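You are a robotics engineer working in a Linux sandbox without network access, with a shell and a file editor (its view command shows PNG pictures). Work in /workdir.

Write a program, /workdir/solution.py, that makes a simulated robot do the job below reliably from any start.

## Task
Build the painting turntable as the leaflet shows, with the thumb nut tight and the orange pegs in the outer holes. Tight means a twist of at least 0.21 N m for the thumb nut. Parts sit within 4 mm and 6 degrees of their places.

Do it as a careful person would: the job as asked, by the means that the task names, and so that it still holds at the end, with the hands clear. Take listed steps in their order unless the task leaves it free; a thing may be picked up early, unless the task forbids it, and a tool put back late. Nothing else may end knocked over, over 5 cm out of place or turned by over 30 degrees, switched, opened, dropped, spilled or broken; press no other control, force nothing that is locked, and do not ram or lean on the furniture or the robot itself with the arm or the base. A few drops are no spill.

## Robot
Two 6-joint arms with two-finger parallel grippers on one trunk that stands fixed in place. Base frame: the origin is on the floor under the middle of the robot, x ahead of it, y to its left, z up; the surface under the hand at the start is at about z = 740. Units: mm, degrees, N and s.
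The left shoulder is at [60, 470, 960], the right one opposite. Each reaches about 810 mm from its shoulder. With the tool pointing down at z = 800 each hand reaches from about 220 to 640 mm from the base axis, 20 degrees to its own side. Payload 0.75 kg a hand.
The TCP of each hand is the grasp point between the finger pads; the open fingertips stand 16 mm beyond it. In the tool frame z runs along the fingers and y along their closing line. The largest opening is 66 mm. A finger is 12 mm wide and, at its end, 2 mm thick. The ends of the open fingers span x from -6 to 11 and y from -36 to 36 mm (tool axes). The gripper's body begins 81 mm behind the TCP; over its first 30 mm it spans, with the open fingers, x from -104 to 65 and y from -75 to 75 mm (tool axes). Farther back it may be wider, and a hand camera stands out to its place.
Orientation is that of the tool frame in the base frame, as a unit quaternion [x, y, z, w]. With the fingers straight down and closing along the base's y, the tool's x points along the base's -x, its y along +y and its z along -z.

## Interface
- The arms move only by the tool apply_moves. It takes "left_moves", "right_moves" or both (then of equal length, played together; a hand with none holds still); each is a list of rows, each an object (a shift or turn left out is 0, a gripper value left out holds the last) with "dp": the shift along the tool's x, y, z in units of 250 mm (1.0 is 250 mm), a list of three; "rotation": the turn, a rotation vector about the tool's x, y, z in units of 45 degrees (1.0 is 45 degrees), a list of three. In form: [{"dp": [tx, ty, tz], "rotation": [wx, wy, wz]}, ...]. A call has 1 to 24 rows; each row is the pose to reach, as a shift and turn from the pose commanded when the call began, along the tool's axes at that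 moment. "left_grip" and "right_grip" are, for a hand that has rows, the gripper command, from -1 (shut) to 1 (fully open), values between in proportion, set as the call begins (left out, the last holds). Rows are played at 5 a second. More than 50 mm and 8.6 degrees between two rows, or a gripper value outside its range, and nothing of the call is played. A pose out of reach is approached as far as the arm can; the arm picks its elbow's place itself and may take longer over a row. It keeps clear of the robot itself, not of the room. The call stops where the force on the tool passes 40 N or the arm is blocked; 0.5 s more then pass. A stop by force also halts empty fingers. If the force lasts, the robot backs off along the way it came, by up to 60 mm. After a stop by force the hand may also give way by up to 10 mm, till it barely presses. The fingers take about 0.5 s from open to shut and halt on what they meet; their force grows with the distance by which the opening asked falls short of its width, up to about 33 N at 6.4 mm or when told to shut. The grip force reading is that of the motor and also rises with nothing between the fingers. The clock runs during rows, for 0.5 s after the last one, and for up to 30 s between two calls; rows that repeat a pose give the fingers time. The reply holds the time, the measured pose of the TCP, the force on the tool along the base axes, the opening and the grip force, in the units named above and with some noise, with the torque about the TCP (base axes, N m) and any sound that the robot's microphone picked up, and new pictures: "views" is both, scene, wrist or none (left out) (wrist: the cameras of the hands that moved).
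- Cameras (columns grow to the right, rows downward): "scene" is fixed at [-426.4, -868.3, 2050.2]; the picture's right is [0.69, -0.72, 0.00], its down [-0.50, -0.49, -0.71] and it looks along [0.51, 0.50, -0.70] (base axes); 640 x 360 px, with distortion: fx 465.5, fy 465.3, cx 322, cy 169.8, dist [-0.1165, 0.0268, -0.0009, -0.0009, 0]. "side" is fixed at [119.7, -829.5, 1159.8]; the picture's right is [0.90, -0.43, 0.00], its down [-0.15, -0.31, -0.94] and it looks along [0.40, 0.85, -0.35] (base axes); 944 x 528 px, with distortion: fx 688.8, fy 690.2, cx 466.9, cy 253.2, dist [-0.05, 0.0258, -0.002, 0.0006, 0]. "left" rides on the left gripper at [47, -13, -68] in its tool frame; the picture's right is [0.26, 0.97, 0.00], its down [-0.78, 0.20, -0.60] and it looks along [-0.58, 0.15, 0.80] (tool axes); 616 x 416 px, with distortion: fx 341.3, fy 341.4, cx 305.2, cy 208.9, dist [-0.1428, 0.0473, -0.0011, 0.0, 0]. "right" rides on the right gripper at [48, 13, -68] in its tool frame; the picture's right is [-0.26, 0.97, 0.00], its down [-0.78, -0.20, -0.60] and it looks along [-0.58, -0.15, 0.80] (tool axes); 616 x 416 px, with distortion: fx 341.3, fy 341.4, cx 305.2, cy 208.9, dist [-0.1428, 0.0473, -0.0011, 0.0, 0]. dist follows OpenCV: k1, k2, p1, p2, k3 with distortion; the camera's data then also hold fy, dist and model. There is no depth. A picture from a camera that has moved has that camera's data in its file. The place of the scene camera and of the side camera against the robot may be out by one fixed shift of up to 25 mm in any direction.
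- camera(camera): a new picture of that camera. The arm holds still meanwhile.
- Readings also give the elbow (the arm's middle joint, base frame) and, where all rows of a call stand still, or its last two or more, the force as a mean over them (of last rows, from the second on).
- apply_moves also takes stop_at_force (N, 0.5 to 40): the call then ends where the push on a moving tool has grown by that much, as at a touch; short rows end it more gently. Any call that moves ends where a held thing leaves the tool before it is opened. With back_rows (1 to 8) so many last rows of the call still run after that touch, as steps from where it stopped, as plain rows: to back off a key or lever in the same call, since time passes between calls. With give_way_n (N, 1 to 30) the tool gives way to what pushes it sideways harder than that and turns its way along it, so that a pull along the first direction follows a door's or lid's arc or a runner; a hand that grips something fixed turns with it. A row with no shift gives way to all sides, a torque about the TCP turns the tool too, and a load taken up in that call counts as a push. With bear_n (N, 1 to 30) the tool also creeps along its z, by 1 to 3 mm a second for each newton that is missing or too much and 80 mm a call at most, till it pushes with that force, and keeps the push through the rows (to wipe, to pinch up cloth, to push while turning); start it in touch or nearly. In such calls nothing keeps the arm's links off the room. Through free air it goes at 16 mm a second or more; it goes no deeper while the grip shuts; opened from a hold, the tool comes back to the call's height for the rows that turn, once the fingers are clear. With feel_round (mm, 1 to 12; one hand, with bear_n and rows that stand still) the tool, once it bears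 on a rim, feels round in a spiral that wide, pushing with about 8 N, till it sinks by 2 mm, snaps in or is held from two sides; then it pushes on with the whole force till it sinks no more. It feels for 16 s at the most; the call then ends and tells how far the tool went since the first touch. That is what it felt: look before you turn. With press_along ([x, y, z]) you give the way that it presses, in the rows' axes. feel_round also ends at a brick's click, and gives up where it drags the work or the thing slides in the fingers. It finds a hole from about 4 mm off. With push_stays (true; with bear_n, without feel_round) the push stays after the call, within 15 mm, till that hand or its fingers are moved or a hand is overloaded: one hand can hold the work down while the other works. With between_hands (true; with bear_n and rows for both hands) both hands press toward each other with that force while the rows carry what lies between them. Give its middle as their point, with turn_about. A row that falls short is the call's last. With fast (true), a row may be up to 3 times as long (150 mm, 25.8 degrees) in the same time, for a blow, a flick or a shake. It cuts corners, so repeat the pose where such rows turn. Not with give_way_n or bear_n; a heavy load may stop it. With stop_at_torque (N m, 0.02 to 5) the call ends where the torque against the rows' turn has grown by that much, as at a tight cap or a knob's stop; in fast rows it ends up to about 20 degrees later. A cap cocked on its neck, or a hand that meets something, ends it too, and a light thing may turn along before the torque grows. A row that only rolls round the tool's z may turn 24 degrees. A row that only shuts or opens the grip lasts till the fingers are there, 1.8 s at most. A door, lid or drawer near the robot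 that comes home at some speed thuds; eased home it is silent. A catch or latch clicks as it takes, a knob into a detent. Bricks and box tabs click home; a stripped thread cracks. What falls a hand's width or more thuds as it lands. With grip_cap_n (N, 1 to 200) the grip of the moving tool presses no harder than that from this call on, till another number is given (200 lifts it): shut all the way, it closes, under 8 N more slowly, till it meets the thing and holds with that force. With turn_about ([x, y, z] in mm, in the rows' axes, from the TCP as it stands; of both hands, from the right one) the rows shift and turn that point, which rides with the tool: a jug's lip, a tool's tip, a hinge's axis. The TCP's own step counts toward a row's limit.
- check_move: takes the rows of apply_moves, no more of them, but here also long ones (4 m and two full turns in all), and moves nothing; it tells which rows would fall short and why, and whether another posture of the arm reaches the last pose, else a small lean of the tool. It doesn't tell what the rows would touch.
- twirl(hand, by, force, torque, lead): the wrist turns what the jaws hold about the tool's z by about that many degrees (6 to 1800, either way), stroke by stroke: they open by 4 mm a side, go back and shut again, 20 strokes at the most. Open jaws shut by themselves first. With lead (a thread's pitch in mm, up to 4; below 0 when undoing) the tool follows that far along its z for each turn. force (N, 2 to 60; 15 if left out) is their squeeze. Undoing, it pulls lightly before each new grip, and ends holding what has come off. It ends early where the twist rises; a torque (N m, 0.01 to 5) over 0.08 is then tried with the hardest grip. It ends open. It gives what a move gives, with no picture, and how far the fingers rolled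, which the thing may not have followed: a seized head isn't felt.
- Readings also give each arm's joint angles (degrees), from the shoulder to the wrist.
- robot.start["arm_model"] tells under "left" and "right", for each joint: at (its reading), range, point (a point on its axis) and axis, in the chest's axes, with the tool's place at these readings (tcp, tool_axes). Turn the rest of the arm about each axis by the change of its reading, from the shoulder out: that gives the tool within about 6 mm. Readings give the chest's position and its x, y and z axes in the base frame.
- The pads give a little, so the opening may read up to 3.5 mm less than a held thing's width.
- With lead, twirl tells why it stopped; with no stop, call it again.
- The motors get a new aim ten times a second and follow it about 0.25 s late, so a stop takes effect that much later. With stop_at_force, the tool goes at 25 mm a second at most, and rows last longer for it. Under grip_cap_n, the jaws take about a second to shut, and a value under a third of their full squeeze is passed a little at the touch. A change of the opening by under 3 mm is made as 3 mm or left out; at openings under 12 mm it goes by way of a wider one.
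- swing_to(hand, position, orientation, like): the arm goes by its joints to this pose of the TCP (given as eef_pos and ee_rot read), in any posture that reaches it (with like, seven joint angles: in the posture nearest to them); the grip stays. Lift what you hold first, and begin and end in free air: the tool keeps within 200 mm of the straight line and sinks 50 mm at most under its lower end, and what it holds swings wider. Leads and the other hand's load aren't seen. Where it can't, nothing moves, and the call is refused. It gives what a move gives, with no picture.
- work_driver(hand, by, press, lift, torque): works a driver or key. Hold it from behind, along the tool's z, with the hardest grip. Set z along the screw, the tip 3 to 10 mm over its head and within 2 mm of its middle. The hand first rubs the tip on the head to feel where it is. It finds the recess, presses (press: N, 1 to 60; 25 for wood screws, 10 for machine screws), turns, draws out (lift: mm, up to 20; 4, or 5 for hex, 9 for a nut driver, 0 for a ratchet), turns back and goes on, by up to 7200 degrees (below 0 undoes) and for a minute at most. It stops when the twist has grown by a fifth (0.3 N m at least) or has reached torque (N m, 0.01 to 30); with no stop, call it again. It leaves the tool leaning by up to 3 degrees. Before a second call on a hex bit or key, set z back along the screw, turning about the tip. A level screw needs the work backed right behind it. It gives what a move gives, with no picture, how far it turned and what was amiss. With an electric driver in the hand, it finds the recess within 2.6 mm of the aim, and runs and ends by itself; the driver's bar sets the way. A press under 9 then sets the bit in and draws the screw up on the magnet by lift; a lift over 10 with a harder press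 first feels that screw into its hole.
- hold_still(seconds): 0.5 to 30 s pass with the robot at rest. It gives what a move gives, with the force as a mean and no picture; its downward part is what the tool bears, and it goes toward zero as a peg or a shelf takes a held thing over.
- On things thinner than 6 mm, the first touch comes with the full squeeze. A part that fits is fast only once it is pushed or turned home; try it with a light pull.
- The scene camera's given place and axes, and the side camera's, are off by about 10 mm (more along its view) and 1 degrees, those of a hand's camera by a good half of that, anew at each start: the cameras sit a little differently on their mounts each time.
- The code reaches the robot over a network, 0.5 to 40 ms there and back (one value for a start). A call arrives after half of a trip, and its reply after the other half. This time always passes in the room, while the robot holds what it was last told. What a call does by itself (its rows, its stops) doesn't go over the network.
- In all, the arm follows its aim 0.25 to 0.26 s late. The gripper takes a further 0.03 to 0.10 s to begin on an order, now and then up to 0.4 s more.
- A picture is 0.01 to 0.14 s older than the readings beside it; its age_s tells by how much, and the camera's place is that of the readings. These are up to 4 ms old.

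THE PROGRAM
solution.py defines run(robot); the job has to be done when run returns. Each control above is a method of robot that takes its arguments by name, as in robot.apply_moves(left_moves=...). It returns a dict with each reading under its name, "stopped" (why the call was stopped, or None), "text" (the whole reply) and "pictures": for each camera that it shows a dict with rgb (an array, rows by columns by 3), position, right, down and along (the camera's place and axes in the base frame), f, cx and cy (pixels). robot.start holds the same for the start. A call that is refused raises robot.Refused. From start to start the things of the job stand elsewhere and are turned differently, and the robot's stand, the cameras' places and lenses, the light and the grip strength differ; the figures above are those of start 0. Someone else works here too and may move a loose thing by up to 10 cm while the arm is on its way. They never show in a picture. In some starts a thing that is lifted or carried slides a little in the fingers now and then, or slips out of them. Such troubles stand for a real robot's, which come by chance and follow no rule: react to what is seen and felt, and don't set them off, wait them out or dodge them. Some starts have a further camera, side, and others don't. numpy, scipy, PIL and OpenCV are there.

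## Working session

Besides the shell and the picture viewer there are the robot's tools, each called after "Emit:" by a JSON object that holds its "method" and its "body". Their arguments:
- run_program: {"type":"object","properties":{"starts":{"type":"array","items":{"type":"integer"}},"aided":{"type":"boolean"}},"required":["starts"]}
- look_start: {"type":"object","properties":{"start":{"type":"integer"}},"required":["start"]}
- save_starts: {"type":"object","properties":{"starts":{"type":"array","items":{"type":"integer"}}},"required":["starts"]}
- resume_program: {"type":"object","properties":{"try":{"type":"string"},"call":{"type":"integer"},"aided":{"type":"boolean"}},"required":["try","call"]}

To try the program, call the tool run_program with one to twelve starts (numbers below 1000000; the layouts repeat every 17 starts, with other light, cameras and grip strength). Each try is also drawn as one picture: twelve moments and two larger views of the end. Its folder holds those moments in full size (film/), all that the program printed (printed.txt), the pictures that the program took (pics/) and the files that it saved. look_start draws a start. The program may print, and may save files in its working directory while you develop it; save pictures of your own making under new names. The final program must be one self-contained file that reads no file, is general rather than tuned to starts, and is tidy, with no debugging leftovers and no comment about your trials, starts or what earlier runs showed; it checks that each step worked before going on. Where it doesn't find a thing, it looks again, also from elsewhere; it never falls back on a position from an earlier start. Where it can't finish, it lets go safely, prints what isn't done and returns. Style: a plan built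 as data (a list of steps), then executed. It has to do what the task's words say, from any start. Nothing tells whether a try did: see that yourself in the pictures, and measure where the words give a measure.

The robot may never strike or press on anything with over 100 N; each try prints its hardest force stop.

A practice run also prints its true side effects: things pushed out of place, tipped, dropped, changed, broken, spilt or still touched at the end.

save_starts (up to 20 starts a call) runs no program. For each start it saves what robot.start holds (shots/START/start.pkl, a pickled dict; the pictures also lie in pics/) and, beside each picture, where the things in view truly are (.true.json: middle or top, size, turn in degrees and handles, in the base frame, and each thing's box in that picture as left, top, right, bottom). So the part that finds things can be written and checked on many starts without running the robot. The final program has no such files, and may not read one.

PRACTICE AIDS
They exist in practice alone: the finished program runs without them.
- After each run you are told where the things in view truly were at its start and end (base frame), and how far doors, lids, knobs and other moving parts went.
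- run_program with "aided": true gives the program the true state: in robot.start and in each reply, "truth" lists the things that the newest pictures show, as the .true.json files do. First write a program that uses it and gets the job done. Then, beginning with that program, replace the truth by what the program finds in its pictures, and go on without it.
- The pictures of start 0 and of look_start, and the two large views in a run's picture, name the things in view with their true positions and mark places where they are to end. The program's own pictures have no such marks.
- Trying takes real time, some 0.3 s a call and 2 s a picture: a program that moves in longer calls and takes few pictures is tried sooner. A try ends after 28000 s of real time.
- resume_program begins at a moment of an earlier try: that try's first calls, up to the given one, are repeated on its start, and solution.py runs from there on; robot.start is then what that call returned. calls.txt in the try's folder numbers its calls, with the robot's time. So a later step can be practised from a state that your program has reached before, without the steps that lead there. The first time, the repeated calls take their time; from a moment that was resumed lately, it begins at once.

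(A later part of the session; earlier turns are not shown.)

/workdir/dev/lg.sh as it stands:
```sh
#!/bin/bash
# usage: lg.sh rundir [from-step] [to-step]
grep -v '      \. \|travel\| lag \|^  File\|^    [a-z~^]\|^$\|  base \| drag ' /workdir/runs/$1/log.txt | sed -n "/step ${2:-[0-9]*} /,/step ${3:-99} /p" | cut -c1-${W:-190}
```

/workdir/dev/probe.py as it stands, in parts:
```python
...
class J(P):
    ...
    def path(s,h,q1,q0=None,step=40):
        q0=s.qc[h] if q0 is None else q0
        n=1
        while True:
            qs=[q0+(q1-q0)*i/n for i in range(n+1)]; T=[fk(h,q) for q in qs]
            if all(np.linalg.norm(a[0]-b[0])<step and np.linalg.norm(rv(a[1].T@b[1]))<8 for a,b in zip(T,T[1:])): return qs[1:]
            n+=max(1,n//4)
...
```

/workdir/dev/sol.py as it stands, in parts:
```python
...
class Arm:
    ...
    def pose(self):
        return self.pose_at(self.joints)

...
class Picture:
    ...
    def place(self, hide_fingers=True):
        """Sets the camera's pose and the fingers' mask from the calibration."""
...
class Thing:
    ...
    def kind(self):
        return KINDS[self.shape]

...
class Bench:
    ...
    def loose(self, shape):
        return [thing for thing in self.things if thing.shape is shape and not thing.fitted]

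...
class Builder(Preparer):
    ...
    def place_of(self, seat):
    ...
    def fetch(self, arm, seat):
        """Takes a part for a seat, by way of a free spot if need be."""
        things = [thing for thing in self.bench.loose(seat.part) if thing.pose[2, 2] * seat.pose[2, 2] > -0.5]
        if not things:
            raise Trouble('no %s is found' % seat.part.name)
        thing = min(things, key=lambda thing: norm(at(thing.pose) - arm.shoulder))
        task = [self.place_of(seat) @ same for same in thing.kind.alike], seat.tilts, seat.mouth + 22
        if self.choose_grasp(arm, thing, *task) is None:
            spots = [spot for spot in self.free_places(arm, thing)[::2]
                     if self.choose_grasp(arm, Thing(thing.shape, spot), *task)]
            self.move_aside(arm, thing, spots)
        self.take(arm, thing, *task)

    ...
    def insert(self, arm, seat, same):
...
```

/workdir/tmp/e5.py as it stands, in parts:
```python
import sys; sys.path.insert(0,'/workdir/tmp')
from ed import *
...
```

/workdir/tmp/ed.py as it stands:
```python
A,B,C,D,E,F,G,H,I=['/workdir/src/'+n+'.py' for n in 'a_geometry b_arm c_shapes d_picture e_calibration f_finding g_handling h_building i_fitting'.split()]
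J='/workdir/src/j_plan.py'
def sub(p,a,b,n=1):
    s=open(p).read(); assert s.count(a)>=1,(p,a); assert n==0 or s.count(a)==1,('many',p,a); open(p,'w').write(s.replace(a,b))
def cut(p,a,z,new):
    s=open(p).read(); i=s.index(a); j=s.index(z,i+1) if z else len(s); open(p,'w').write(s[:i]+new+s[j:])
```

Emit:
{"method": "run_program", "body": {"starts": [5,7,8,10]}}

```text
start 5: the program ran to its end; ended at 1372 s after 741 calls; force stops 0; side effects: none; picture: runs/048_start5/film.png
truly, at the start (base frame, mm): ball bearing middle [398.0, 79.0, 744.0], turned 139.0 degrees; turntable hub middle [290.0, -99.0, 764.0], turned -37.0 degrees; cross arm middle [452.0, -211.0, 746.0], turned -19.0 degrees; cross arm middle [682.0, -297.0, 746.0], turned -15.0 degrees; canvas peg middle [411.0, -319.0, 756.0], turned 104.0 degrees; grooved post middle [458.0, 407.0, 788.0], turned -81.0 degrees; splash panel middle [471.0, 308.0, 788.0], turned 11.0 degrees; canvas peg middle [418.0, -372.0, 756.0], turned -11.0 degrees; grooved post middle [624.0, 318.0, 788.0], turned -72.0 degrees; splash panel middle [478.0, 273.0, 788.0], turned 11.0 degrees; canvas peg middle [549.0, -140.0, 756.0], turned -7.0 degrees; grooved post middle [659.0, 256.0, 788.0], turned -86.0 degrees; splash panel middle [485.0, 237.0, 788.0], turned 11.0 degrees; canvas peg middle [637.0, -160.0, 756.0], turned -155.0 degrees; grooved post middle [654.0, 420.0, 788.0], turned -106.0 degrees; splash panel middle [491.0, 202.0, 788.0], turned 11.0 degrees
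truly, at the end (base frame, mm): ball bearing middle [337.0, 47.0, 772.0], turned -13.0 degrees; turntable hub middle [338.0, 46.0, 801.0], turned 105.0 degrees; cross arm middle [338.0, 45.0, 809.0], turned 106.0 degrees; cross arm middle [338.0, 46.0, 809.0], turned 15.0 degrees; canvas peg middle [358.0, -24.0, 820.0], turned 137.0 degrees; grooved post middle [458.0, 407.0, 788.0], turned -81.0 degrees; splash panel middle [471.0, 308.0, 788.0], turned 11.0 degrees; canvas peg middle [318.0, 114.0, 820.0], turned -39.0 degrees; grooved post middle [624.0, 318.0, 788.0], turned -72.0 degrees; splash panel middle [478.0, 273.0, 788.0], turned 11.0 degrees; canvas peg middle [549.0, -140.0, 756.0], turned -7.0 degrees; grooved post middle [659.0, 256.0, 788.0], turned -86.0 degrees; splash panel middle [485.0, 237.0, 788.0], turned 11.0 degrees; canvas peg middle [637.0, -160.0, 756.0], turned -155.0 degrees; grooved post middle [654.0, 420.0, 788.0], turned -106.0 degrees; splash panel middle [491.0, 202.0, 788.0], turned 11.0 degrees
Trouble in the step "fit the bearing": the bearing was not where it had been
Trouble in the step "fit peg 3": no peg is found
Trouble in the step "fit peg 3": no peg is found
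Trouble in the step "fit peg 3": no peg is found
failed in step 16

start 7: the program ran to its end; ended at 1308 s after 704 calls; force stops 0; side effects: none; picture: runs/048_start7/film.png
truly, at the start (base frame, mm): 
truly, at the end (base frame, mm): ball bearing middle [327.0, 26.0, 772.0], turned 22.0 degrees; turntable hub middle [327.0, 26.0, 801.0], turned 13.0 degrees; cross arm middle [328.0, 26.0, 809.0], turned -76.0 degrees; cross arm middle [327.0, 26.0, 809.0], turned 13.0 degrees; canvas peg middle [310.0, 96.0, 820.0], turned 148.0 degrees; grooved post middle [606.0, 254.0, 788.0], turned -89.0 degrees; splash panel middle [469.0, 299.0, 788.0], turned 13.0 degrees; canvas peg middle [345.0, -44.0, 820.0], turned -40.0 degrees; grooved post middle [469.0, 394.0, 788.0], turned -69.0 degrees; splash panel middle [477.0, 264.0, 788.0], turned 13.0 degrees; canvas peg middle [788.0, -360.0, 756.0], turned -35.0 degrees; grooved post middle [616.0, 400.0, 788.0], turned -114.0 degrees; splash panel middle [485.0, 229.0, 788.0], turned 13.0 degrees; canvas peg middle [723.0, -230.0, 756.0], turned -11.0 degrees; grooved post middle [755.0, 329.0, 788.0], turned -59.0 degrees; splash panel middle [493.0, 194.0, 788.0], turned 13.0 degrees
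Trouble in the step "fit the hub": the right arm was stopped
Trouble in the step "fit peg 3": no peg is found
Trouble in the step "fit peg 3": no peg is found
Trouble in the step "fit peg 3": no peg is found
failed in step 16

start 8: the program ran to its end; ended at 1405 s after 721 calls; force stops 0; side effects: none; picture: runs/048_start8/film.png
truly, at the start (base frame, mm): 
truly, at the end (base frame, mm): ball bearing middle [327.0, 36.0, 772.0], turned 151.0 degrees; turntable hub middle [326.0, 36.0, 801.0], turned -167.0 degrees; cross arm middle [327.0, 36.0, 809.0], turned -75.0 degrees; cross arm middle [327.0, 36.0, 809.0], turned 14.0 degrees; canvas peg middle [308.0, 105.0, 820.0], turned -137.0 degrees; grooved post middle [417.0, 358.0, 788.0], turned -115.0 degrees; splash panel middle [460.0, 299.0, 788.0], turned 2.0 degrees; canvas peg middle [532.0, -309.0, 756.0], turned 74.0 degrees; grooved post middle [492.0, 391.0, 788.0], turned -113.0 degrees; splash panel middle [461.0, 263.0, 788.0], turned 2.0 degrees; canvas peg middle [345.0, -34.0, 820.0], turned -8.0 degrees; grooved post middle [482.0, 342.0, 788.0], turned -90.0 degrees; splash panel middle [462.0, 227.0, 788.0], turned 2.0 degrees; canvas peg middle [662.0, -227.0, 756.0], turned -25.0 degrees; grooved post middle [687.0, 351.0, 788.0], turned -56.0 degrees; splash panel middle [463.0, 191.0, 788.0], turned 2.0 degrees
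Trouble in the step "fit peg 3": no peg is found
Trouble in the step "fit peg 3": no peg is found
Trouble in the step "fit peg 3": no peg is found
failed in step 16

start 10: the program ran to its end; ended at 505 s after 208 calls; force stops 0; side effects: none; picture: runs/048_start10/film.png
truly, at the start (base frame, mm): 
truly, at the end (base frame, mm): 
Trouble in the step "fit the hub": there is no way to take the hub
Trouble in the step "fit the hub": there is no way to take the hub
Trouble in the step "fit the hub": there is no way to take the hub
failed in step 6
```

```bash
cd /workdir; python3 - <<'E'
import sys; sys.path.insert(0,'/workdir/tmp')
from ed import *
sub(I,"""        things = [thing for thing in self.bench.loose(seat.part) if thing.pose[2, 2] * seat.pose[2, 2] > -0.5]
""","""        place = self.place_of(seat)
        things = [thing for thing in self.bench.loose(seat.part) if thing.pose[2, 2] * place[2, 2] > -0.5]
""")
sub(I,"task = [self.place_of(seat) @ same for same in thing.kind.alike]","task = [place @ same for same in thing.kind.alike]")
E
W=175 dev/lg.sh 048_start5 5 16 | grep -v "grasp\|  see \|shut"
```

```text
 217 === step 5 fit the bearing wall 342 cpu 85
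 221   work [(336.4 45.8 768.1 y-13.3 l0.0) m0.88 s0.64 t1.00] was (336.0 45.9 768.0 y-13.3 l0.0)
 224 TROUBLE fit the bearing the bearing was not where it had been Traceback (most recent call last):
sol.Trouble: the bearing was not where it had been
 242   find bearing [(247.4 -88.6 740.0 y-0.0 l0.0) m0.99 s1.00 t0.64]
 245   work [(335.7 46.4 768.0 y-13.3 l0.0) m0.88 s0.68 t1.00] was (336.4 45.8 768.0 y-13.3 l0.0)
 258   load bearing [(247.7 -87.0 780.5 y0.0 l0.3) m0.99 s0.87 t0.82] change [-0.09 -0.02 -0.04  0.   -0.01  0.  ] or 0.98 [ 0.  -0.  -0.1  0.   2.7  0. ] width 28.30
 260   host right base [(336.1 46.2 767.7 y-13.4 l0.1) m0.95 s0.29 t1.00] change [ 0.33 -0.17 -0.31  0.07 -0.02 -0.08]
 260   load bearing [(331.6 45.3 814.3 y2.4 l0.3) m0.90 s0.88 t0.78] change [-1.03  0.02  2.07 -0.04 -0.29 -0.02] or 0.90 [-1.2 -0.   2.5 -0.  -0.4 -0. ] width 28.10
 262   above [[0.0, 0.1, 35.3]]
 264   load bearing [(336.4 46.0 787.4 y1.7 l0.2) m0.90 s0.87 t0.75] change [-0.22 -0.03  0.34 -0.01 -0.48 -0.01] or 0.89 [-0.2 -0.   0.4 -0.  -3.2 -0. ] width 28.10
 264   entered to 19.70 of 29.00 (0.3 -0.2 19.7 y0.1 l0.3) [-0.18 -0.37  1.36]
 271   load bearing [(336.1 46.7 767.2 y1.7 l0.3) m0.92 s0.89 t0.78] change [ 0.08  0.    0.04 -0.01 -0.24 -0.01] or 0.92 [ 0.1  0.   0.  -0.  -0.2 -0. ] width 28.30
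 271   lowered to -0.55 aim -7.82 (0.1 0.5 -0.5 y0.0 l0.3) [-2.01 -5.53 12.86]
 277 fitted bearing [(336.4 46.4 767.3 y-13.3 l0.3) m0.94 s0.97 t0.56] off [ 0.7  0.2 -0.7 -0.  -0.3 -0. ]
 277 === step 6 fit the hub wall 438 cpu 121
 280   work [(335.9 46.1 767.9 y-13.2 l0.0) m0.90 s0.64 t1.00] was (335.7 46.4 768.0 y-13.3 l0.0)
 294   load hub [(318.4 -297.8 775.6 y18.9 l0.5) m0.56 s0.92 t0.88] change [-0.24 -0.1   1.56  0.2  -0.26 -0.69] or 0.54 [-0.2 -0.1  1.6  0.1 -0.2 -0.5] width 57.30
 297   host right base [(335.7 46.2 767.7 y-13.4 l0.1) m0.98 s0.32 t1.00] change [-0.25  0.12 -0.34 -0.    0.07 -0.18]
 297   load hub [(333.8 44.9 813.7 y-166.5 l0.7) m0.57 s0.92 t0.33] change [-0.39 -0.06  0.34  0.17 -0.57  0.1 ] or 0.56 [ 0.5 -0.  -1.2 -0.2  3.6 -0.4] width 57.30
 299   above [[-0.1, 0.2, 26.5]]
 301   load hub [(335.2 46.7 788.0 y-166.0 l0.1) m0.59 s0.92 t0.37] change [ 0.01 -0.02  0.03  0.09 -0.07 -0.07] or 0.51 [-0.3 -0.1  0.6  0.2 -2.6  0. ] width 57.30
 301   entered to 11.35 of 20.00 (0.4 -0.6 11.3 y0.1 l0.1) [-0.22 -0.3   1.3 ]
 308   load hub [(335.4 46.7 774.5 y-166.3 l0.7) m0.59 s0.92 t0.43] change [-0.14  0.04 -0.27  0.27 -0.93 -0.44] or 0.59 [-0.2  0.  -0.3  0.3 -1.  -0.4] width 57.30
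 308   lowered to -2.17 aim -11.82 (0.2 -0.6 -2.2 y-0.1 l0.6) [-4.99 -8.46 15.39]
 314   cross [(335.6 46.3 774.8 y107.3 l0.1) m0.86 s1.00 t1.00] spin 3.28
 314 fitted hub [(335.6 46.3 774.7 y107.3 l0.2) m0.84 s1.00 t0.58] off [ 0.3  0.3 -2.3  0.   0.2 -0. ]
 314 === step 7 fit the lower cross arm wall 476 cpu 128
 318   work [(335.9 46.0 767.7 y-13.2 l0.0) m0.90 s0.64 t1.00] was (335.9 46.1 768.0 y-13.2 l0.0)
 318   cross [(335.5 46.1 775.3 y107.5 l0.0) m0.85 s1.00 t1.00] spin 0.29
 331   load cross arm [(450.0 -209.4 781.1 y160.4 l1.1) m0.91 s0.79 t0.71] change [-0.18  0.14 -0.32 -0.46 -0.28 -0.01] or 0.91 [-0.1  0.1 -0.4 -0.4 -0.3 -0. ] width 21.20
 334   host right base [(335.6 46.2 767.9 y-13.3 l0.0) m0.98 s0.21 t1.00] change [-0.29  0.14 -0.15  0.01  0.01 -0.11]
 334   load cross arm [(336.2 45.5 846.0 y-72.7 l0.4) m0.92 s0.79 t0.64] change [-0.23 -0.04  0.35 -0.04 -0.14 -0.01] or 0.92 [-0.4 -0.1  0.5 -0.1 -0.2 -0. ] width 21.20
 336   above [[-0.2, -0.3, 27.9]]
 338   load cross arm [(335.6 46.2 817.3 y-72.5 l0.5) m0.90 s0.79 t0.63] change [-0.11  0.01 -0.06 -0.09  0.07  0.02] or 0.90 [-0.2 -0.   0.  -0.1  0.1  0. ] width 21.20
 338   entered to 14.42 of 22.00 (-0.0 0.0 14.4 y0.1 l0.5) [0.66 0.56 1.81]
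 344   load cross arm [(335.9 47.0 802.9 y-72.6 l0.5) m0.90 s0.79 t0.63] change [-0.38 -0.   -0.06  0.01 -0.42 -0.09] or 0.90 [-0.3  0.  -0.1  0.  -0.4 -0.1] width 21.20
 344   lowered to 0.01 aim -6.29 (-0.7 0.5 0.0 y-0.0 l0.4) [-1.34 -3.88  9.56]
 350   cross [(335.9 47.2 776.8 y107.5 l0.1) m0.86 s0.92 t1.00] spin -0.04
 350 fitted cross arm [(336.0 46.9 803.0 y107.5 l0.6) m0.93 s0.86 t0.78] off [ 0.8 -0.4  0.  -0.6 -0.2  0. ]
 350 === step 8 fit the upper cross arm wall 514 cpu 133
 354   work [(336.1 45.9 767.8 y-13.2 l0.0) m0.89 s0.65 t1.00] was (335.9 46.0 768.0 y-13.2 l0.0)
 354   cross [(335.8 47.2 776.3 y107.6 l0.1) m0.80 s1.00 t1.00] spin 0.10
 367   load cross arm [(680.7 -295.9 791.4 y164.9 l179.0) m0.91 s0.76 t0.46] change [ 0.04  0.18  0.31 -0.68 -0.17  0.5 ] or 0.92 [-1.1  0.2  0.8 -0.7 -0.   0.5] width 21.20
 369   host right base [(335.8 46.6 768.0 y-13.2 l0.1) m0.91 s0.23 t1.00] change [-0.29  0.68 -0.01 -0.07 -0.06  0.02]
 369   cross [(336.3 47.6 776.7 y107.7 l0.2) m0.84 s0.56 t1.00] spin 0.08
 369   host right hub [(336.3 47.6 776.7 y107.7 l0.1) m0.84 s0.56 t1.00] change [ 0.15  1.61 -0.27  0.09 -0.07 -0.02]
 369   load cross arm [(337.6 45.6 857.8 y-162.6 l178.7) m0.89 s0.77 t0.27] change [-0.44 -0.06  0.45 -0.3   0.06  0.14] or 0.89 [-1.1 -0.1  0.8 -0.3  0.1  0.1] width 21.20
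 372   above [[0.4, 0.0, 22.7]]
 375   load cross arm [(336.9 48.0 823.5 y-162.8 l178.8) m0.57 s0.77 t0.00] change [-0.41  0.02 -0.18 -0.17 -0.76  0.22] or 0.92 [  0.7   0.   -1.1  -0.  -10.5   0.4] width 21
 375   entered to 15.00 of 16.00 (2.1 0.3 -15.0 y0.6 l10.8) [-0.81 -1.32  6.09]
 378   host right base [(336.1 46.5 767.9 y-13.2 l0.1) m0.93 s0.21 t1.00] change [-0.04  0.63 -0.13 -0.03 -0.08  0.03]
 378   cross [(336.4 47.5 776.7 y107.7 l0.2) m0.85 s0.37 t1.00] spin -0.01
 378   host right hub [(336.4 47.5 776.7 y107.7 l0.1) m0.85 s0.37 t1.00] change [ 0.2   1.48 -0.27  0.08 -0.11  0.01]
 378   load cross arm [(333.0 47.2 848.3 y-162.3 l169.2) m0.92 s0.76 t0.29] change [-0.02  0.   -0.03 -0.07 -0.39  0.03] or 0.92 [-2.  -0.   0.5 -0.1 -0.1  0.1] width 21.20
 380   above [[-0.3, 0.1, 21.6]]
 383   load cross arm [(335.8 48.1 823.3 y-162.9 l179.3) m0.56 s0.76 t0.00] change [ 0.07 -0.01  0.41 -0.09 -0.27  0.34] or 0.90 [-1.5 -0.1 -0.7  0.  -9.2  0.5] width 21.20
 383   entered to 15.15 of 16.00 (-0.0 0.1 -15.2 y0.6 l9.4) [-1.43 -2.06  6.35]
 386   host right base [(336.2 45.9 768.0 y-13.3 l0.1) m0.93 s0.21 t1.00] change [ 0.04  0.01 -0.04 -0.   -0.06 -0.1 ]
 386   cross [(336.2 46.9 777.0 y107.7 l0.2) m0.93 s0.20 t1.00] spin 0.12
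 386   host right hub [(336.1 46.8 777.0 y107.6 l0.1) m0.94 s0.20 t1.00] change [ 0.03  0.79 -0.03  0.12 -0.04 -0.15]
 386   load cross arm [(334.6 47.3 848.1 y-162.9 l170.7) m0.91 s0.80 t0.13] change [-0.09  0.01  0.08 -0.03 -0.18 -0.02] or 0.91 [-0.5 -0.   0.1 -0.  -0.1 -0. ] width 21.20
 388   above [[0.4, -0.3, 22.1]]
 390   load cross arm [(336.2 45.7 823.1 y-162.5 l179.5) m0.94 s0.80 t0.11] change [-0.06  0.02 -0.16  0.05  0.08 -0.04] or 0.94 [-0.1  0.  -0.1  0.1  0.1 -0. ] width 21.20
 390   entered to 8.10 of 16.00 (-0.0 0.2 -8.1 y0.1 l0.5) [0.12 0.7  1.82]
 395   load cross arm [(335.5 47.4 815.0 y-162.7 l178.8) m0.90 s0.80 t0.10] change [ 0.07 -0.03 -0.    0.07 -1.04 -0.15] or 0.89 [ 0.8 -0.  -0.1  0.1 -1.1 -0.2] width 21.20
 395   lowered to 0.01 aim -6.90 (0.1 1.9 -0.0 y0.3 l1.1) [-0.39 -0.6  10.2 ]
 401   cross [(336.4 47.0 776.5 y107.4 l0.4) m0.86 s0.64 t1.00] spin -0.33
 401 fitted cross arm [(338.1 47.2 814.3 y-162.6 l179.1) m0.93 s0.73 t0.20] off [-2.3  0.6  0.7 -0.8  0.4  0. ]
 401 === step 9 hold the cross wall 570 cpu 139
 404   work [(336.3 45.9 767.7 y-13.4 l0.0) m0.88 s0.64 t1.00] was (336.1 45.9 768.0 y-13.2 l0.0)
 404   cross [(336.2 46.6 776.3 y107.0 l0.1) m0.84 s0.95 t1.00] spin -0.27
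 411   holds 21.20 [ -41.88   26.47  138.44 -140.79   46.12  -10.43]
 411 === step 10 start the thumb nut wall 583 cpu 141
 424   load thumb nut [(693.7 -199.8 778.3 y9.0 l0.7) m0.86 s0.68 t0.94] change [-0.29 -0.08  0.39  0.12 -0.08 -0.07] or 0.86 [-0.3 -0.1  0.4  0.1 -0.1 -0.1] width 29.90
 447   load thumb nut [(370.1 -219.8 779.2 y-59.7 l0.2) m0.61 s0.68 t0.86] change [-0.11 -0.05 -0.27  0.12  0.18 -0.01] or 0.61 [-0.1 -0.1 -0.3  0.1  0.2 -0. ] width 29.90
 450   host right base [(335.5 46.0 767.9 y-13.3 l0.1) m0.94 s0.25 t1.00] change [-0.7   0.1  -0.12 -0.03  0.09  0.1 ]
 450   cross [(336.5 45.1 776.9 y106.6 l0.6) m0.74 s0.60 t1.00] spin -0.56
 450   host right hub [(336.4 45.3 776.9 y106.5 l0.4) m0.69 s0.59 t1.00] change [ 0.06 -0.43 -0.09 -0.36 -0.1   0.01]
 450   load thumb nut [(337.6 44.1 844.9 y106.5 l0.8) m0.76 s0.68 t0.97] change [-0.08 -0.02  0.08 -0.05 -0.4  -0.05] or 0.76 [-0.1 -0.   0.1 -0.  -0.4 -0.1] width 29.90
 453   nut rests [-0.96  0.28  7.33]
 455   nut pulled 1.28 [ -1.8  -6.1 -10.4]
 460 === step 11 tighten the thumb nut wall 727 cpu 158
 470   stroke 180.00 0.07 [-0.02 -0.    0.01 -0.02  0.   -0.02] 29.90 [-0.4  0.2  1.8]
 484   stroke 180.00 0.07 [ 0.01  0.02  0.01 -0.01 -0.   -0.03] 29.90 [-0.3 -0.  -0.6]
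 498   stroke 180.00 0.07 [-0.   -0.03  0.    0.01  0.03  0.02] 29.90 [0.1 0.3 1.3]
 512   stroke 180.00 0.07 [ 0.   -0.02  0.02  0.   -0.    0.02] 29.90 [-0.   0.3 -0.1]
 526   stroke 180.00 0.07 [-0.01  0.01  0.01 -0.01  0.01  0.03] 30.10 [-0.4 -0.1  0.2]
 540   stroke 180.00 0.07 [ 0.   -0.01 -0.03 -0.03 -0.01  0.02] 30.10 [-0.4 -0.   1.7]
 554   stroke 180.00 0.07 [ 0.01  0.01  0.   -0.02 -0.01 -0.02] 30.60 [-0.2  0.1  0.4]
 568   stroke 180.00 0.07 [-0.01 -0.02  0.01 -0.01  0.02 -0.01] 30.40 [0.  0.3 1.4]
 582   stroke 180.00 0.07 [ 0.    0.01  0.02  0.   -0.01 -0.01] 30.40 [-0.2  0.2  0.9]
 596   stroke 180.00 0.07 [-0.    0.03  0.    0.01  0.02  0.02] 30.40 [-0.4  0.4  1.9]
 610   stroke 180.00 0.07 [ 0.04 -0.01  0.01  0.03  0.02  0.07] 30.40 [0.1 0.8 1.8]
 623   stroke 30.00 0.07 [0.13 0.15 0.23 0.31 0.4 ] 30.40 [0.2 0.7 2.4]
 627 === step 12 let go of the cross wall 1113 cpu 168
 632 === step 13 measure the cross wall 1123 cpu 168
 636   work [(335.9 46.0 767.8 y-13.3 l0.0) m0.90 s0.64 t1.00] was (336.3 45.9 768.0 y-13.4 l0.0)
 636   cross [(336.4 45.0 776.3 y106.2 l0.2) m0.65 s0.95 t1.00] spin -0.36
 637   host right cross arm [(336.4 44.9 802.7 y106.2 l0.0) m0.89 s0.76 t1.00] change [ 0.5  -1.13 -0.37  0.    0.    0.02]
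 637   host right cross arm [(336.0 45.0 814.7 y-165.5 l180.0) m0.96 s0.65 t1.00] change [ 0.08 -1.   -0.27 -0.    0.02 -1.69]
 637 === step 14 fit peg 1 wall 1132 cpu 170
 640   work [(336.3 45.9 767.9 y-13.2 l0.0) m0.88 s0.63 t1.00] was (335.9 46.0 768.0 y-13.3 l0.0)
 640   cross [(336.6 44.9 776.3 y106.3 l0.2) m0.82 s0.95 t1.00] spin -0.01
 653   load peg [(416.7 -369.0 779.5 y0.3 l0.5) m0.71 s0.62 t0.87] change [-0.18 -0.18 -1.07  0.06  0.06 -0.03] or 0.75 [ 0.7  0.  -3.4 -0.1 -1.9  0. ] width 11.50
 658   watch (240.5 195.5 916.3 y116.4 l145.3) 50.59 37
 660   cross [(336.9 44.3 776.6 y106.3 l0.1) m0.74 s0.82 t1.00] spin 0.05
 660   host left cross arm [(336.6 44.3 802.9 y106.3 l0.1) m0.80 s0.76 t1.00] change [ 0.4  -1.56 -0.08  0.07 -0.07 -0.03]
 660   host right cross arm [(336.6 45.2 802.8 y106.1 l0.0) m0.85 s0.26 t1.00] change [ 0.65 -0.58 -0.18  0.02  0.03 -0.26]
 660   load peg [(317.5 113.9 834.8 y-28.7 l0.8) m0.45 s0.76 t0.66] change [ 0.03  0.03  0.16 -0.09 -0.    0.04] or 0.69 [ 1.2  0.2 -3.   0.  -2.   0. ] width 11.50
 663   above [[-0.1, -0.1, 15.8]]
 666   load peg [(316.1 114.4 806.9 y-29.1 l0.4) m0.78 s0.65 t0.70] change [-0.03  0.1  -0.02 -0.03  0.34  0.03] or 0.69 [ 1.1  0.1 -0.2  0.  -7.7  0. ] width 11.50
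 666   entered to 2.01 of 10.00 (-0.5 -0.3 2.0 y-0.2 l0.4) [0.54 0.55 1.86]
 670   load peg [(315.5 116.1 802.6 y-28.8 l0.7) m0.71 s0.43 t0.69] change [-0.22 -0.03  0.05  0.01 -0.37 -0.01] or 0.64 [ 0.8 -0.   1.3  0.  -3.2 -0. ] width 11.50
 670   lowered to -2.26 aim -4.99 (-1.9 0.9 -2.3 y0.2 l0.7) [3.12 7.25 0.1 ]
 672   peg in? [(336.6 47.3 803.2 y107.7 l2.3) m0.89 s0.32 t1.00] peg [ 2.56  1.27 -1.44] 0.64
 677   cross [(337.0 45.8 776.5 y106.1 l0.2) m0.74 s0.42 t1.00] spin -0.24
 677 fitted peg [(317.2 115.6 802.7 y106.1 l1.2) m0.69 s0.78 t0.93] off [ 0.3 -1.  -2.3 -0.8 -0.8  0. ]
 677 === step 15 fit peg 2 wall 1204 cpu 187
 681   work [(335.9 46.0 767.9 y-13.2 l0.0) m0.89 s0.64 t1.00] was (336.3 45.9 768.0 y-13.2 l0.0)
 681   cross [(336.1 45.2 776.5 y106.3 l0.2) m0.80 s0.95 t1.00] spin 0.15
 695   load peg [(409.5 -317.6 779.2 y-0.2 l1.8) m0.83 s0.42 t0.91] change [-0.13 -0.14  0.31 -0.02 -1.67  0.  ] or 0.78 [-2.2 -0.4  4.9  0.2  1.9  0. ] width 11.50
 699   watch (200.5 73.7 912.6 y126.9 l132.6) 41.00 14
 701   cross [(337.2 44.9 776.6 y106.1 l0.2) m0.82 s0.95 t1.00] spin -0.11
 701   host left cross arm [(337.6 44.7 802.3 y106.0 l0.1) m0.91 s0.68 t1.00] change [ 1.48 -1.32 -0.69  0.01 -0.06 -0.2 ]
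 701   host right cross arm [(336.6 45.2 803.0 y106.3 l0.1) m0.98 s0.27 t1.00] change [ 0.85 -0.72 -0.08  0.05  0.03  0.11]
 701   load peg [(356.7 -23.7 834.0 y30.9 l1.4) m0.50 s0.64 t0.84] change [-0.08  0.09  0.67 -0.07 -1.07 -0.01] or 0.61 [ 1.2  0.2 -1.9 -0.  -3.2  0. ] width 11.50
 704   above [[0.1, -0.3, 16.5]]
 707   load peg [(357.0 -23.2 806.8 y31.5 l0.8) m0.48 s0.56 t0.86] change [-0.26 -0.04  0.46  0.15  0.84  0.01] or 0.75 [ 0.8 -0.  -2.2 -0.1 -0.2 -0. ] width 11.50
 707   entered to 4.61 of 10.00 (-0.0 0.3 4.6 y0.2 l0.3) [0.54 0.77 1.8 ]
 711   load peg [(356.6 -23.2 805.8 y31.5 l1.4) m0.68 s0.54 t0.84] change [ 0.4   0.05 -0.83 -0.07 -1.34 -0.  ] or 0.64 [ 0.1  0.1 -0.9 -0.   0.8 -0. ] width 11.50
 711   lowered to 0.81 aim -2.39 (0.2 0.7 0.8 y0.2 l1.4) [-1.   -2.28  2.51]
 713   peg in? [(337.5 44.9 802.7 y105.9 l0.3) m0.90 s0.65 t1.00] peg [-1.24 -0.68 -0.75] 0.58
 718   cross [(336.7 45.6 776.4 y106.1 l0.1) m0.83 s0.48 t1.00] spin -0.04
 718 fitted peg [(356.1 -24.0 803.0 y106.3 l0.4) m0.87 s0.77 t1.00] off [-0.8  0.1 -2.   0.3  0.3  0.1]
 718 === step 16 fit peg 3 wall 1269 cpu 198
```

```bash
cd /workdir && python3 build.py && wc -l src/*.py && cat dev/cfg.json && cat src/a_geometry.py src/b_arm.py
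```

```text
   105 src/a_geometry.py
   204 src/b_arm.py
   296 src/c_shapes.py
   257 src/d_picture.py
   127 src/e_calibration.py
   232 src/f_finding.py
   322 src/g_handling.py
   214 src/h_building.py
   422 src/i_fitting.py
    46 src/j_plan.py
  2225 total
{"tries":3}
"""Builds the painting turntable with two arms and their hand cameras.

The hands first calibrate themselves on the white base. The base is then drawn
into the reach of both arms, each part is found, taken, measured in the hand and
set in its place in the leaflet's order, and every step is checked by sight or feel.
Lengths are in mm, angles in degrees and poses are 4 x 4 matrices.
"""
import itertools
from dataclasses import dataclass
from functools import lru_cache

import cv2
import numpy as np
from scipy.spatial import ConvexHull
from scipy.spatial.transform import Rotation

TABLE = 740.0
UP = np.array([0.0, 0.0, 1.0])
norm = np.linalg.norm
inv = np.linalg.inv


class Trouble(Exception):
    """A step has not worked."""


# ---------------------------------------------------------------- geometry

def shift(x=0.0, y=0.0, z=0.0):
    pose = np.eye(4)
    pose[:3, 3] = x, y, z
    return pose


def turn(axis, degrees):
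    """A turn about the x, y or z axis."""
    i, j = {'x': (1, 2), 'y': (2, 0), 'z': (0, 1)}[axis]
    c, s = np.cos(np.radians(degrees)), np.sin(np.radians(degrees))
    pose = np.eye(4)
    pose[i, i], pose[i, j], pose[j, i], pose[j, j] = c, -s, s, c
    return pose


def motion(step):
    """The pose of a shift and a rotation vector, six numbers."""
    pose = shift(*step[:3])
    pose[:3, :3] = cv2.Rodrigues(np.radians(np.asarray(step[3:6], float)))[0]
    return pose


def step_of(pose):
    """The inverse of motion."""
    return np.r_[pose[:3, 3], Rotation.from_matrix(pose[:3, :3]).as_rotvec(degrees=True)]


def put(pose, points):
    return np.asarray(points, float) @ pose[:3, :3].T + pose[:3, 3]


def at(pose):
    return pose[:3, 3]


def unit(vectors):
    vectors = np.asarray(vectors, float)
    return vectors / np.maximum(norm(vectors, axis=-1, keepdims=True), 1e-9)


def bearing_of(vector):
    return np.degrees(np.arctan2(vector[1], vector[0]))


def yaw_of(pose):
    return bearing_of(pose[:3, 0])


def lean_of(pose):
    return np.degrees(np.arccos(np.clip(pose[2, 2], -1, 1)))


def wrap(degrees, period=360.0):
    return (degrees + period / 2) % period - period / 2


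def lifted(pose, height):
    return shift(z=height) @ pose


def level(pose, height):
    """The same place and turn, upright at this height."""
    return shift(*pose[:2, 3], height) @ turn('z', yaw_of(pose))


def between(start, end, share):
    """The pose that lies this share of the straight way from start to end."""
    return start @ motion(step_of(inv(start) @ end) * share)


def spread(half, step):
    """Values from -half to half, through 0, about a step apart."""
    count = int(np.ceil(half / step - 1e-9))
    return np.linspace(-half, half, 2 * count + 1)


DOWN = turn('y', 180)


# ---------------------------------------------------------------- the arms

UPPER_ARM = np.array([59.55, 0.0, 300.0])
FOREARM, HAND = 300.0, 199.75
JOINT_LOW = np.array([-170.0, -95.0, 29.0, -162.0, 16.0, -169.0])
JOINT_HIGH = np.array([170.0, 66.5, 168.0, 162.0, 120.0, 169.0])
STIFFNESS = np.array([0.75, 4.6, 4.0, 0.25, 1.5, 0.15])    # N m per degree
FRICTION = np.array([0.12, 0.7, 0.25, 0.05, 0.1, 0.1])    # degrees that a joint trails
SAG = np.array([0.0, 0.2, 0.0, 0.0, 0.0, 0.0])
RUN_UP = np.array([0.5, 1.6, 1.0, 0.8, 0.8, 0.8])
TIP = np.array([3.2, 0.0, 16.0])
WIDEST = 66.0


class Arm:
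    """One arm: its kinematics, its calibration and its moves.

    Joint angles are kept as the motors read them; poses are true ones, that is
    with the calibrated offsets of the joints and of the arm's footing applied.
    """

    def __init__(self, robot, side):
        self.robot, self.side = robot, side
        start = robot.start
        self.shoulder = np.add(start['chest position'], start['arm_model'][side]['point'][1])
        self.sign = 1 if side == 'left' else -1
        self.offsets, self.footing = np.zeros(6), np.eye(4)
        self.bias = -SAG
        self.white = np.full(3, 190.0)
        self.read(start)
        self.start_afresh()
        self.load = self.station = None
        self.free_height = TABLE
        self.mount = inv(self.chain(self.joints)[-1]) @ camera_pose(start['pictures'][side])

    def start_afresh(self):
        self.command, self.goal = self.joints.copy(), self.joints.copy()
        self.heading = np.zeros(6)

    def chain(self, joints):
        """The frames of the shoulder, the elbow, the wrist and the tool."""
        shoulder = shift(*self.shoulder) @ turn('z', joints[0]) @ turn('y', joints[1])
        elbow = shoulder @ shift(*UPPER_ARM) @ turn('y', joints[2])
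        wrist = elbow @ shift(z=FOREARM) @ turn('z', joints[3]) @ turn('y', joints[4])
        return shoulder, elbow, wrist, wrist @ shift(z=HAND) @ turn('z', joints[5])

    def solve(self, pose):
        """The joint angles of a tool pose, elbow up; None where it is too far."""
        wrist = at(pose) - pose[:3, 2] * HAND - self.shoulder
        upper, crook = norm(UPPER_ARM), np.arctan2(UPPER_ARM[0], UPPER_ARM[2])
        cosine = (wrist @ wrist - upper ** 2 - FOREARM ** 2) / (2 * upper * FOREARM)
        if cosine > 1:
            return None
        bend = np.arccos(cosine)
        rise = np.arctan2(norm(wrist[:2]), wrist[2])
        rise -= np.arctan2(FOREARM * np.sin(bend), upper + FOREARM * np.cos(bend))
        waist = bearing_of(wrist)
        rest = (turn('z', waist) @ turn('y', np.degrees(rise + bend))).T @ pose
        return np.array([waist, np.degrees(rise - crook), np.degrees(bend + crook),
                         bearing_of(rest[:2, 2]), lean_of(rest),
                         bearing_of([-rest[2, 0], rest[2, 1]])])

    def pose_at(self, joints):
        return self.footing @ self.chain(joints + self.offsets)[-1]

    def joints_for(self, pose, slack=0.0):
        """The motor angles of a true pose; None outside the working range."""
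        joints = self.solve(inv(self.footing) @ pose)
        if joints is None:
            return None
        joints = joints - self.offsets
        inside = np.all(joints >= JOINT_LOW - slack) and np.all(joints <= JOINT_HIGH + slack)
        return joints if inside else None

    @property
    def pose(self):
        return self.pose_at(self.joints)

    @property
    def hand(self):
        return hand_shape(round(self.width))

    def read(self, reply):
        pose = shift(*reply[self.side + '_eef_pos'])
        pose[:3, :3] = Rotation.from_quat(reply[self.side + '_ee_rot']).as_matrix()
        self.joints = self.solve(pose)
        self.width = reply[self.side + '_gripper_width']
        self.force = np.array(reply.get(self.side + '_mean force', reply[self.side + '_force']))
        self.reply = reply

    def play(self, commands, **options):
        """Sends joint commands as rows of tool poses."""
        for first in range(0, len(commands), 24):
            part = commands[first:first + 24]
            back = inv(self.chain(self.command)[-1])
            steps = [step_of(back @ self.chain(joints)[-1]) for joints in part]
            rows = [{'dp': list(s[:3] / 250), 'rotation': list(s[3:] / 45)} for s in steps]
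            self.read(self.robot.apply_moves(**{self.side + '_moves': rows}, **options))
            self.command = part[-1]
            if self.reply['stopped'] or any('out of reach' in key for key in self.reply):
                self.start_afresh()
                raise Trouble('the %s arm was stopped' % self.side)

    def rows_to(self, start, end, pace):
        """Joint commands from start to end, no more than pace mm apart."""
        for count in itertools.count(1):
            rows = np.linspace(start, end, count + 1)
            poses = [self.chain(joints)[-1] for joints in rows]
            steps = np.array([step_of(inv(a) @ b) for a, b in zip(poses, poses[1:])])
            if (norm(steps[:, :3], axis=1).max() <= pace
                    and norm(steps[:, 3:], axis=1).max() <= min(8.0, pace / 4)):
                return list(rows[1:])

    def aim(self, goal, noticed):
        """The command for a goal: it leads each joint by what that joint trails."""
        self.heading = np.where(np.abs(goal - self.goal) > noticed, np.sign(goal - self.goal), self.heading)
        self.goal = goal
        return goal + self.bias + self.heading * FRICTION

    def follow(self, waypoints, paces):
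        rows = [self.command]
        for joints, pace in zip(waypoints, paces):
            rows += self.rows_to(rows[-1], self.aim(joints, 0.25), pace)
            rows.append(rows[-1])
        self.play(rows[1:])
        likely = self.joints - SAG + self.heading * FRICTION
        note('  lag', self.side, (at(self.pose_at(likely)) - at(self.pose_at(self.command))).round(1))  # dbg
        if norm(at(self.pose_at(likely)) - at(self.pose_at(self.command))) > 9:    # the robot has eased its aim
            self.command, self.bias = likely, -SAG

    def needed(self, pose):
        joints = self.joints_for(pose, slack=1.5)
        if joints is None:
            raise Trouble('a place is out of the reach of the %s arm' % self.side)
        return joints

    def yielding(self, force):
        """How far the commands must lead the soft joints to push with this force."""
        levers = [(at(self.pose_at(self.joints + 0.1 * nudge)) - at(self.pose)) / np.radians(0.1)
                  for nudge in np.eye(6)]
        return np.array(levers) @ force / 1000 / STIFFNESS

    def steer(self, pose, learn=0.0, force=(0, 0, 0), pace=6.0):
        """A short straight move, with a push on top; a share of its miss is made up from then on."""
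        command = self.aim(self.needed(pose), 0.05) + self.yielding(force)
        self.play(self.rows_to(self.command, command, pace), give_way_n=30)
        self.bias = self.bias + learn * (self.goal - self.joints)
        trace(self, pose, learn, force)  # dbg

    def peck(self, pose, clear=0.0, learn=0.0):
        """Comes straight down on a pose, after a run-up that is done clear mm above it.

        The joints stick and slip on small corrections, but trail alike after like moves.
        """
        heights = np.linspace(clear + 10, 0, int(np.ceil(clear / 5)) + 3)
        path = [self.needed(lifted(pose, height)) for height in heights]
        self.goal, self.heading = path[-1], np.where(path[-1] - path[-2] < -0.015, -1.0, 1.0)
        back = 0.4 * (path[0] - path[1]) - self.heading * RUN_UP
        rows = [joints + self.bias + self.heading * FRICTION
                for joints in [path[0] + back] * 2 + [path[0] + back / 2] + path]
        self.play(self.rows_to(self.command, rows[0], 12.0) + rows[1:], give_way_n=30)
        self.bias = self.bias + learn * (self.goal - self.joints)
        trace(self, pose, learn, 0)  # dbg

    def sink(self, pose, heights):
        """Goes straight on through these heights above a pose, with no new aim."""
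        path = np.array([self.needed(lifted(pose, height)) for height in heights])
        self.play(list(self.command + path[1:] - path[0]), give_way_n=30)
        self.goal = path[-1]
        trace(self, lifted(pose, heights[-1]), 0, 0)  # dbg

    def tug(self, pose):
        """Adds the way to a pose to the command, so that the pull grows until something gives."""
        self.play(self.rows_to(self.command, self.command + self.needed(pose) - self.joints, 6.0), give_way_n=30)

    def roll(self, angle):
        """Turns the wrist alone; returns the twist that it then meets, in N m."""
        self.play(self.rows_to(self.command, self.command + angle * np.eye(6)[5], 32.0), give_way_n=30)
        self.goal[5] = self.joints[5]
        return (self.reply[self.side + '_ft_torque'][2] + STIFFNESS[5] * (self.command - self.joints)[5]) / 2

    def relax(self):
        """Stops pushing."""
        self.goal, self.heading = self.joints.copy(), np.zeros(6)
        self.steer(self.pose, pace=8.0)

    def miss(self, pose, point=TIP):
        return put(self.pose, point) - put(pose, point)

    def settle(self, pose, within=0.6, point=TIP):
        """Pecks until a point that rides with the tool comes down near enough its place."""
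        for number, learn in enumerate([0.9, 0.6, 0.5] + [0.35] * 7):
            self.peck(pose, learn=learn)
            if number and norm(self.miss(pose, point) * (1, 1, 0.25), axis=-1).max() < within + max(0, number - 3) / 8:
                break

    def grip(self, width):
        self.play([self.command] * 3, **{self.side + '_grip': float(np.clip(2 * width / WIDEST - 1, -1, 1))})

    def look(self):
        self.play([self.command], views='wrist')
        return Picture(self)
```

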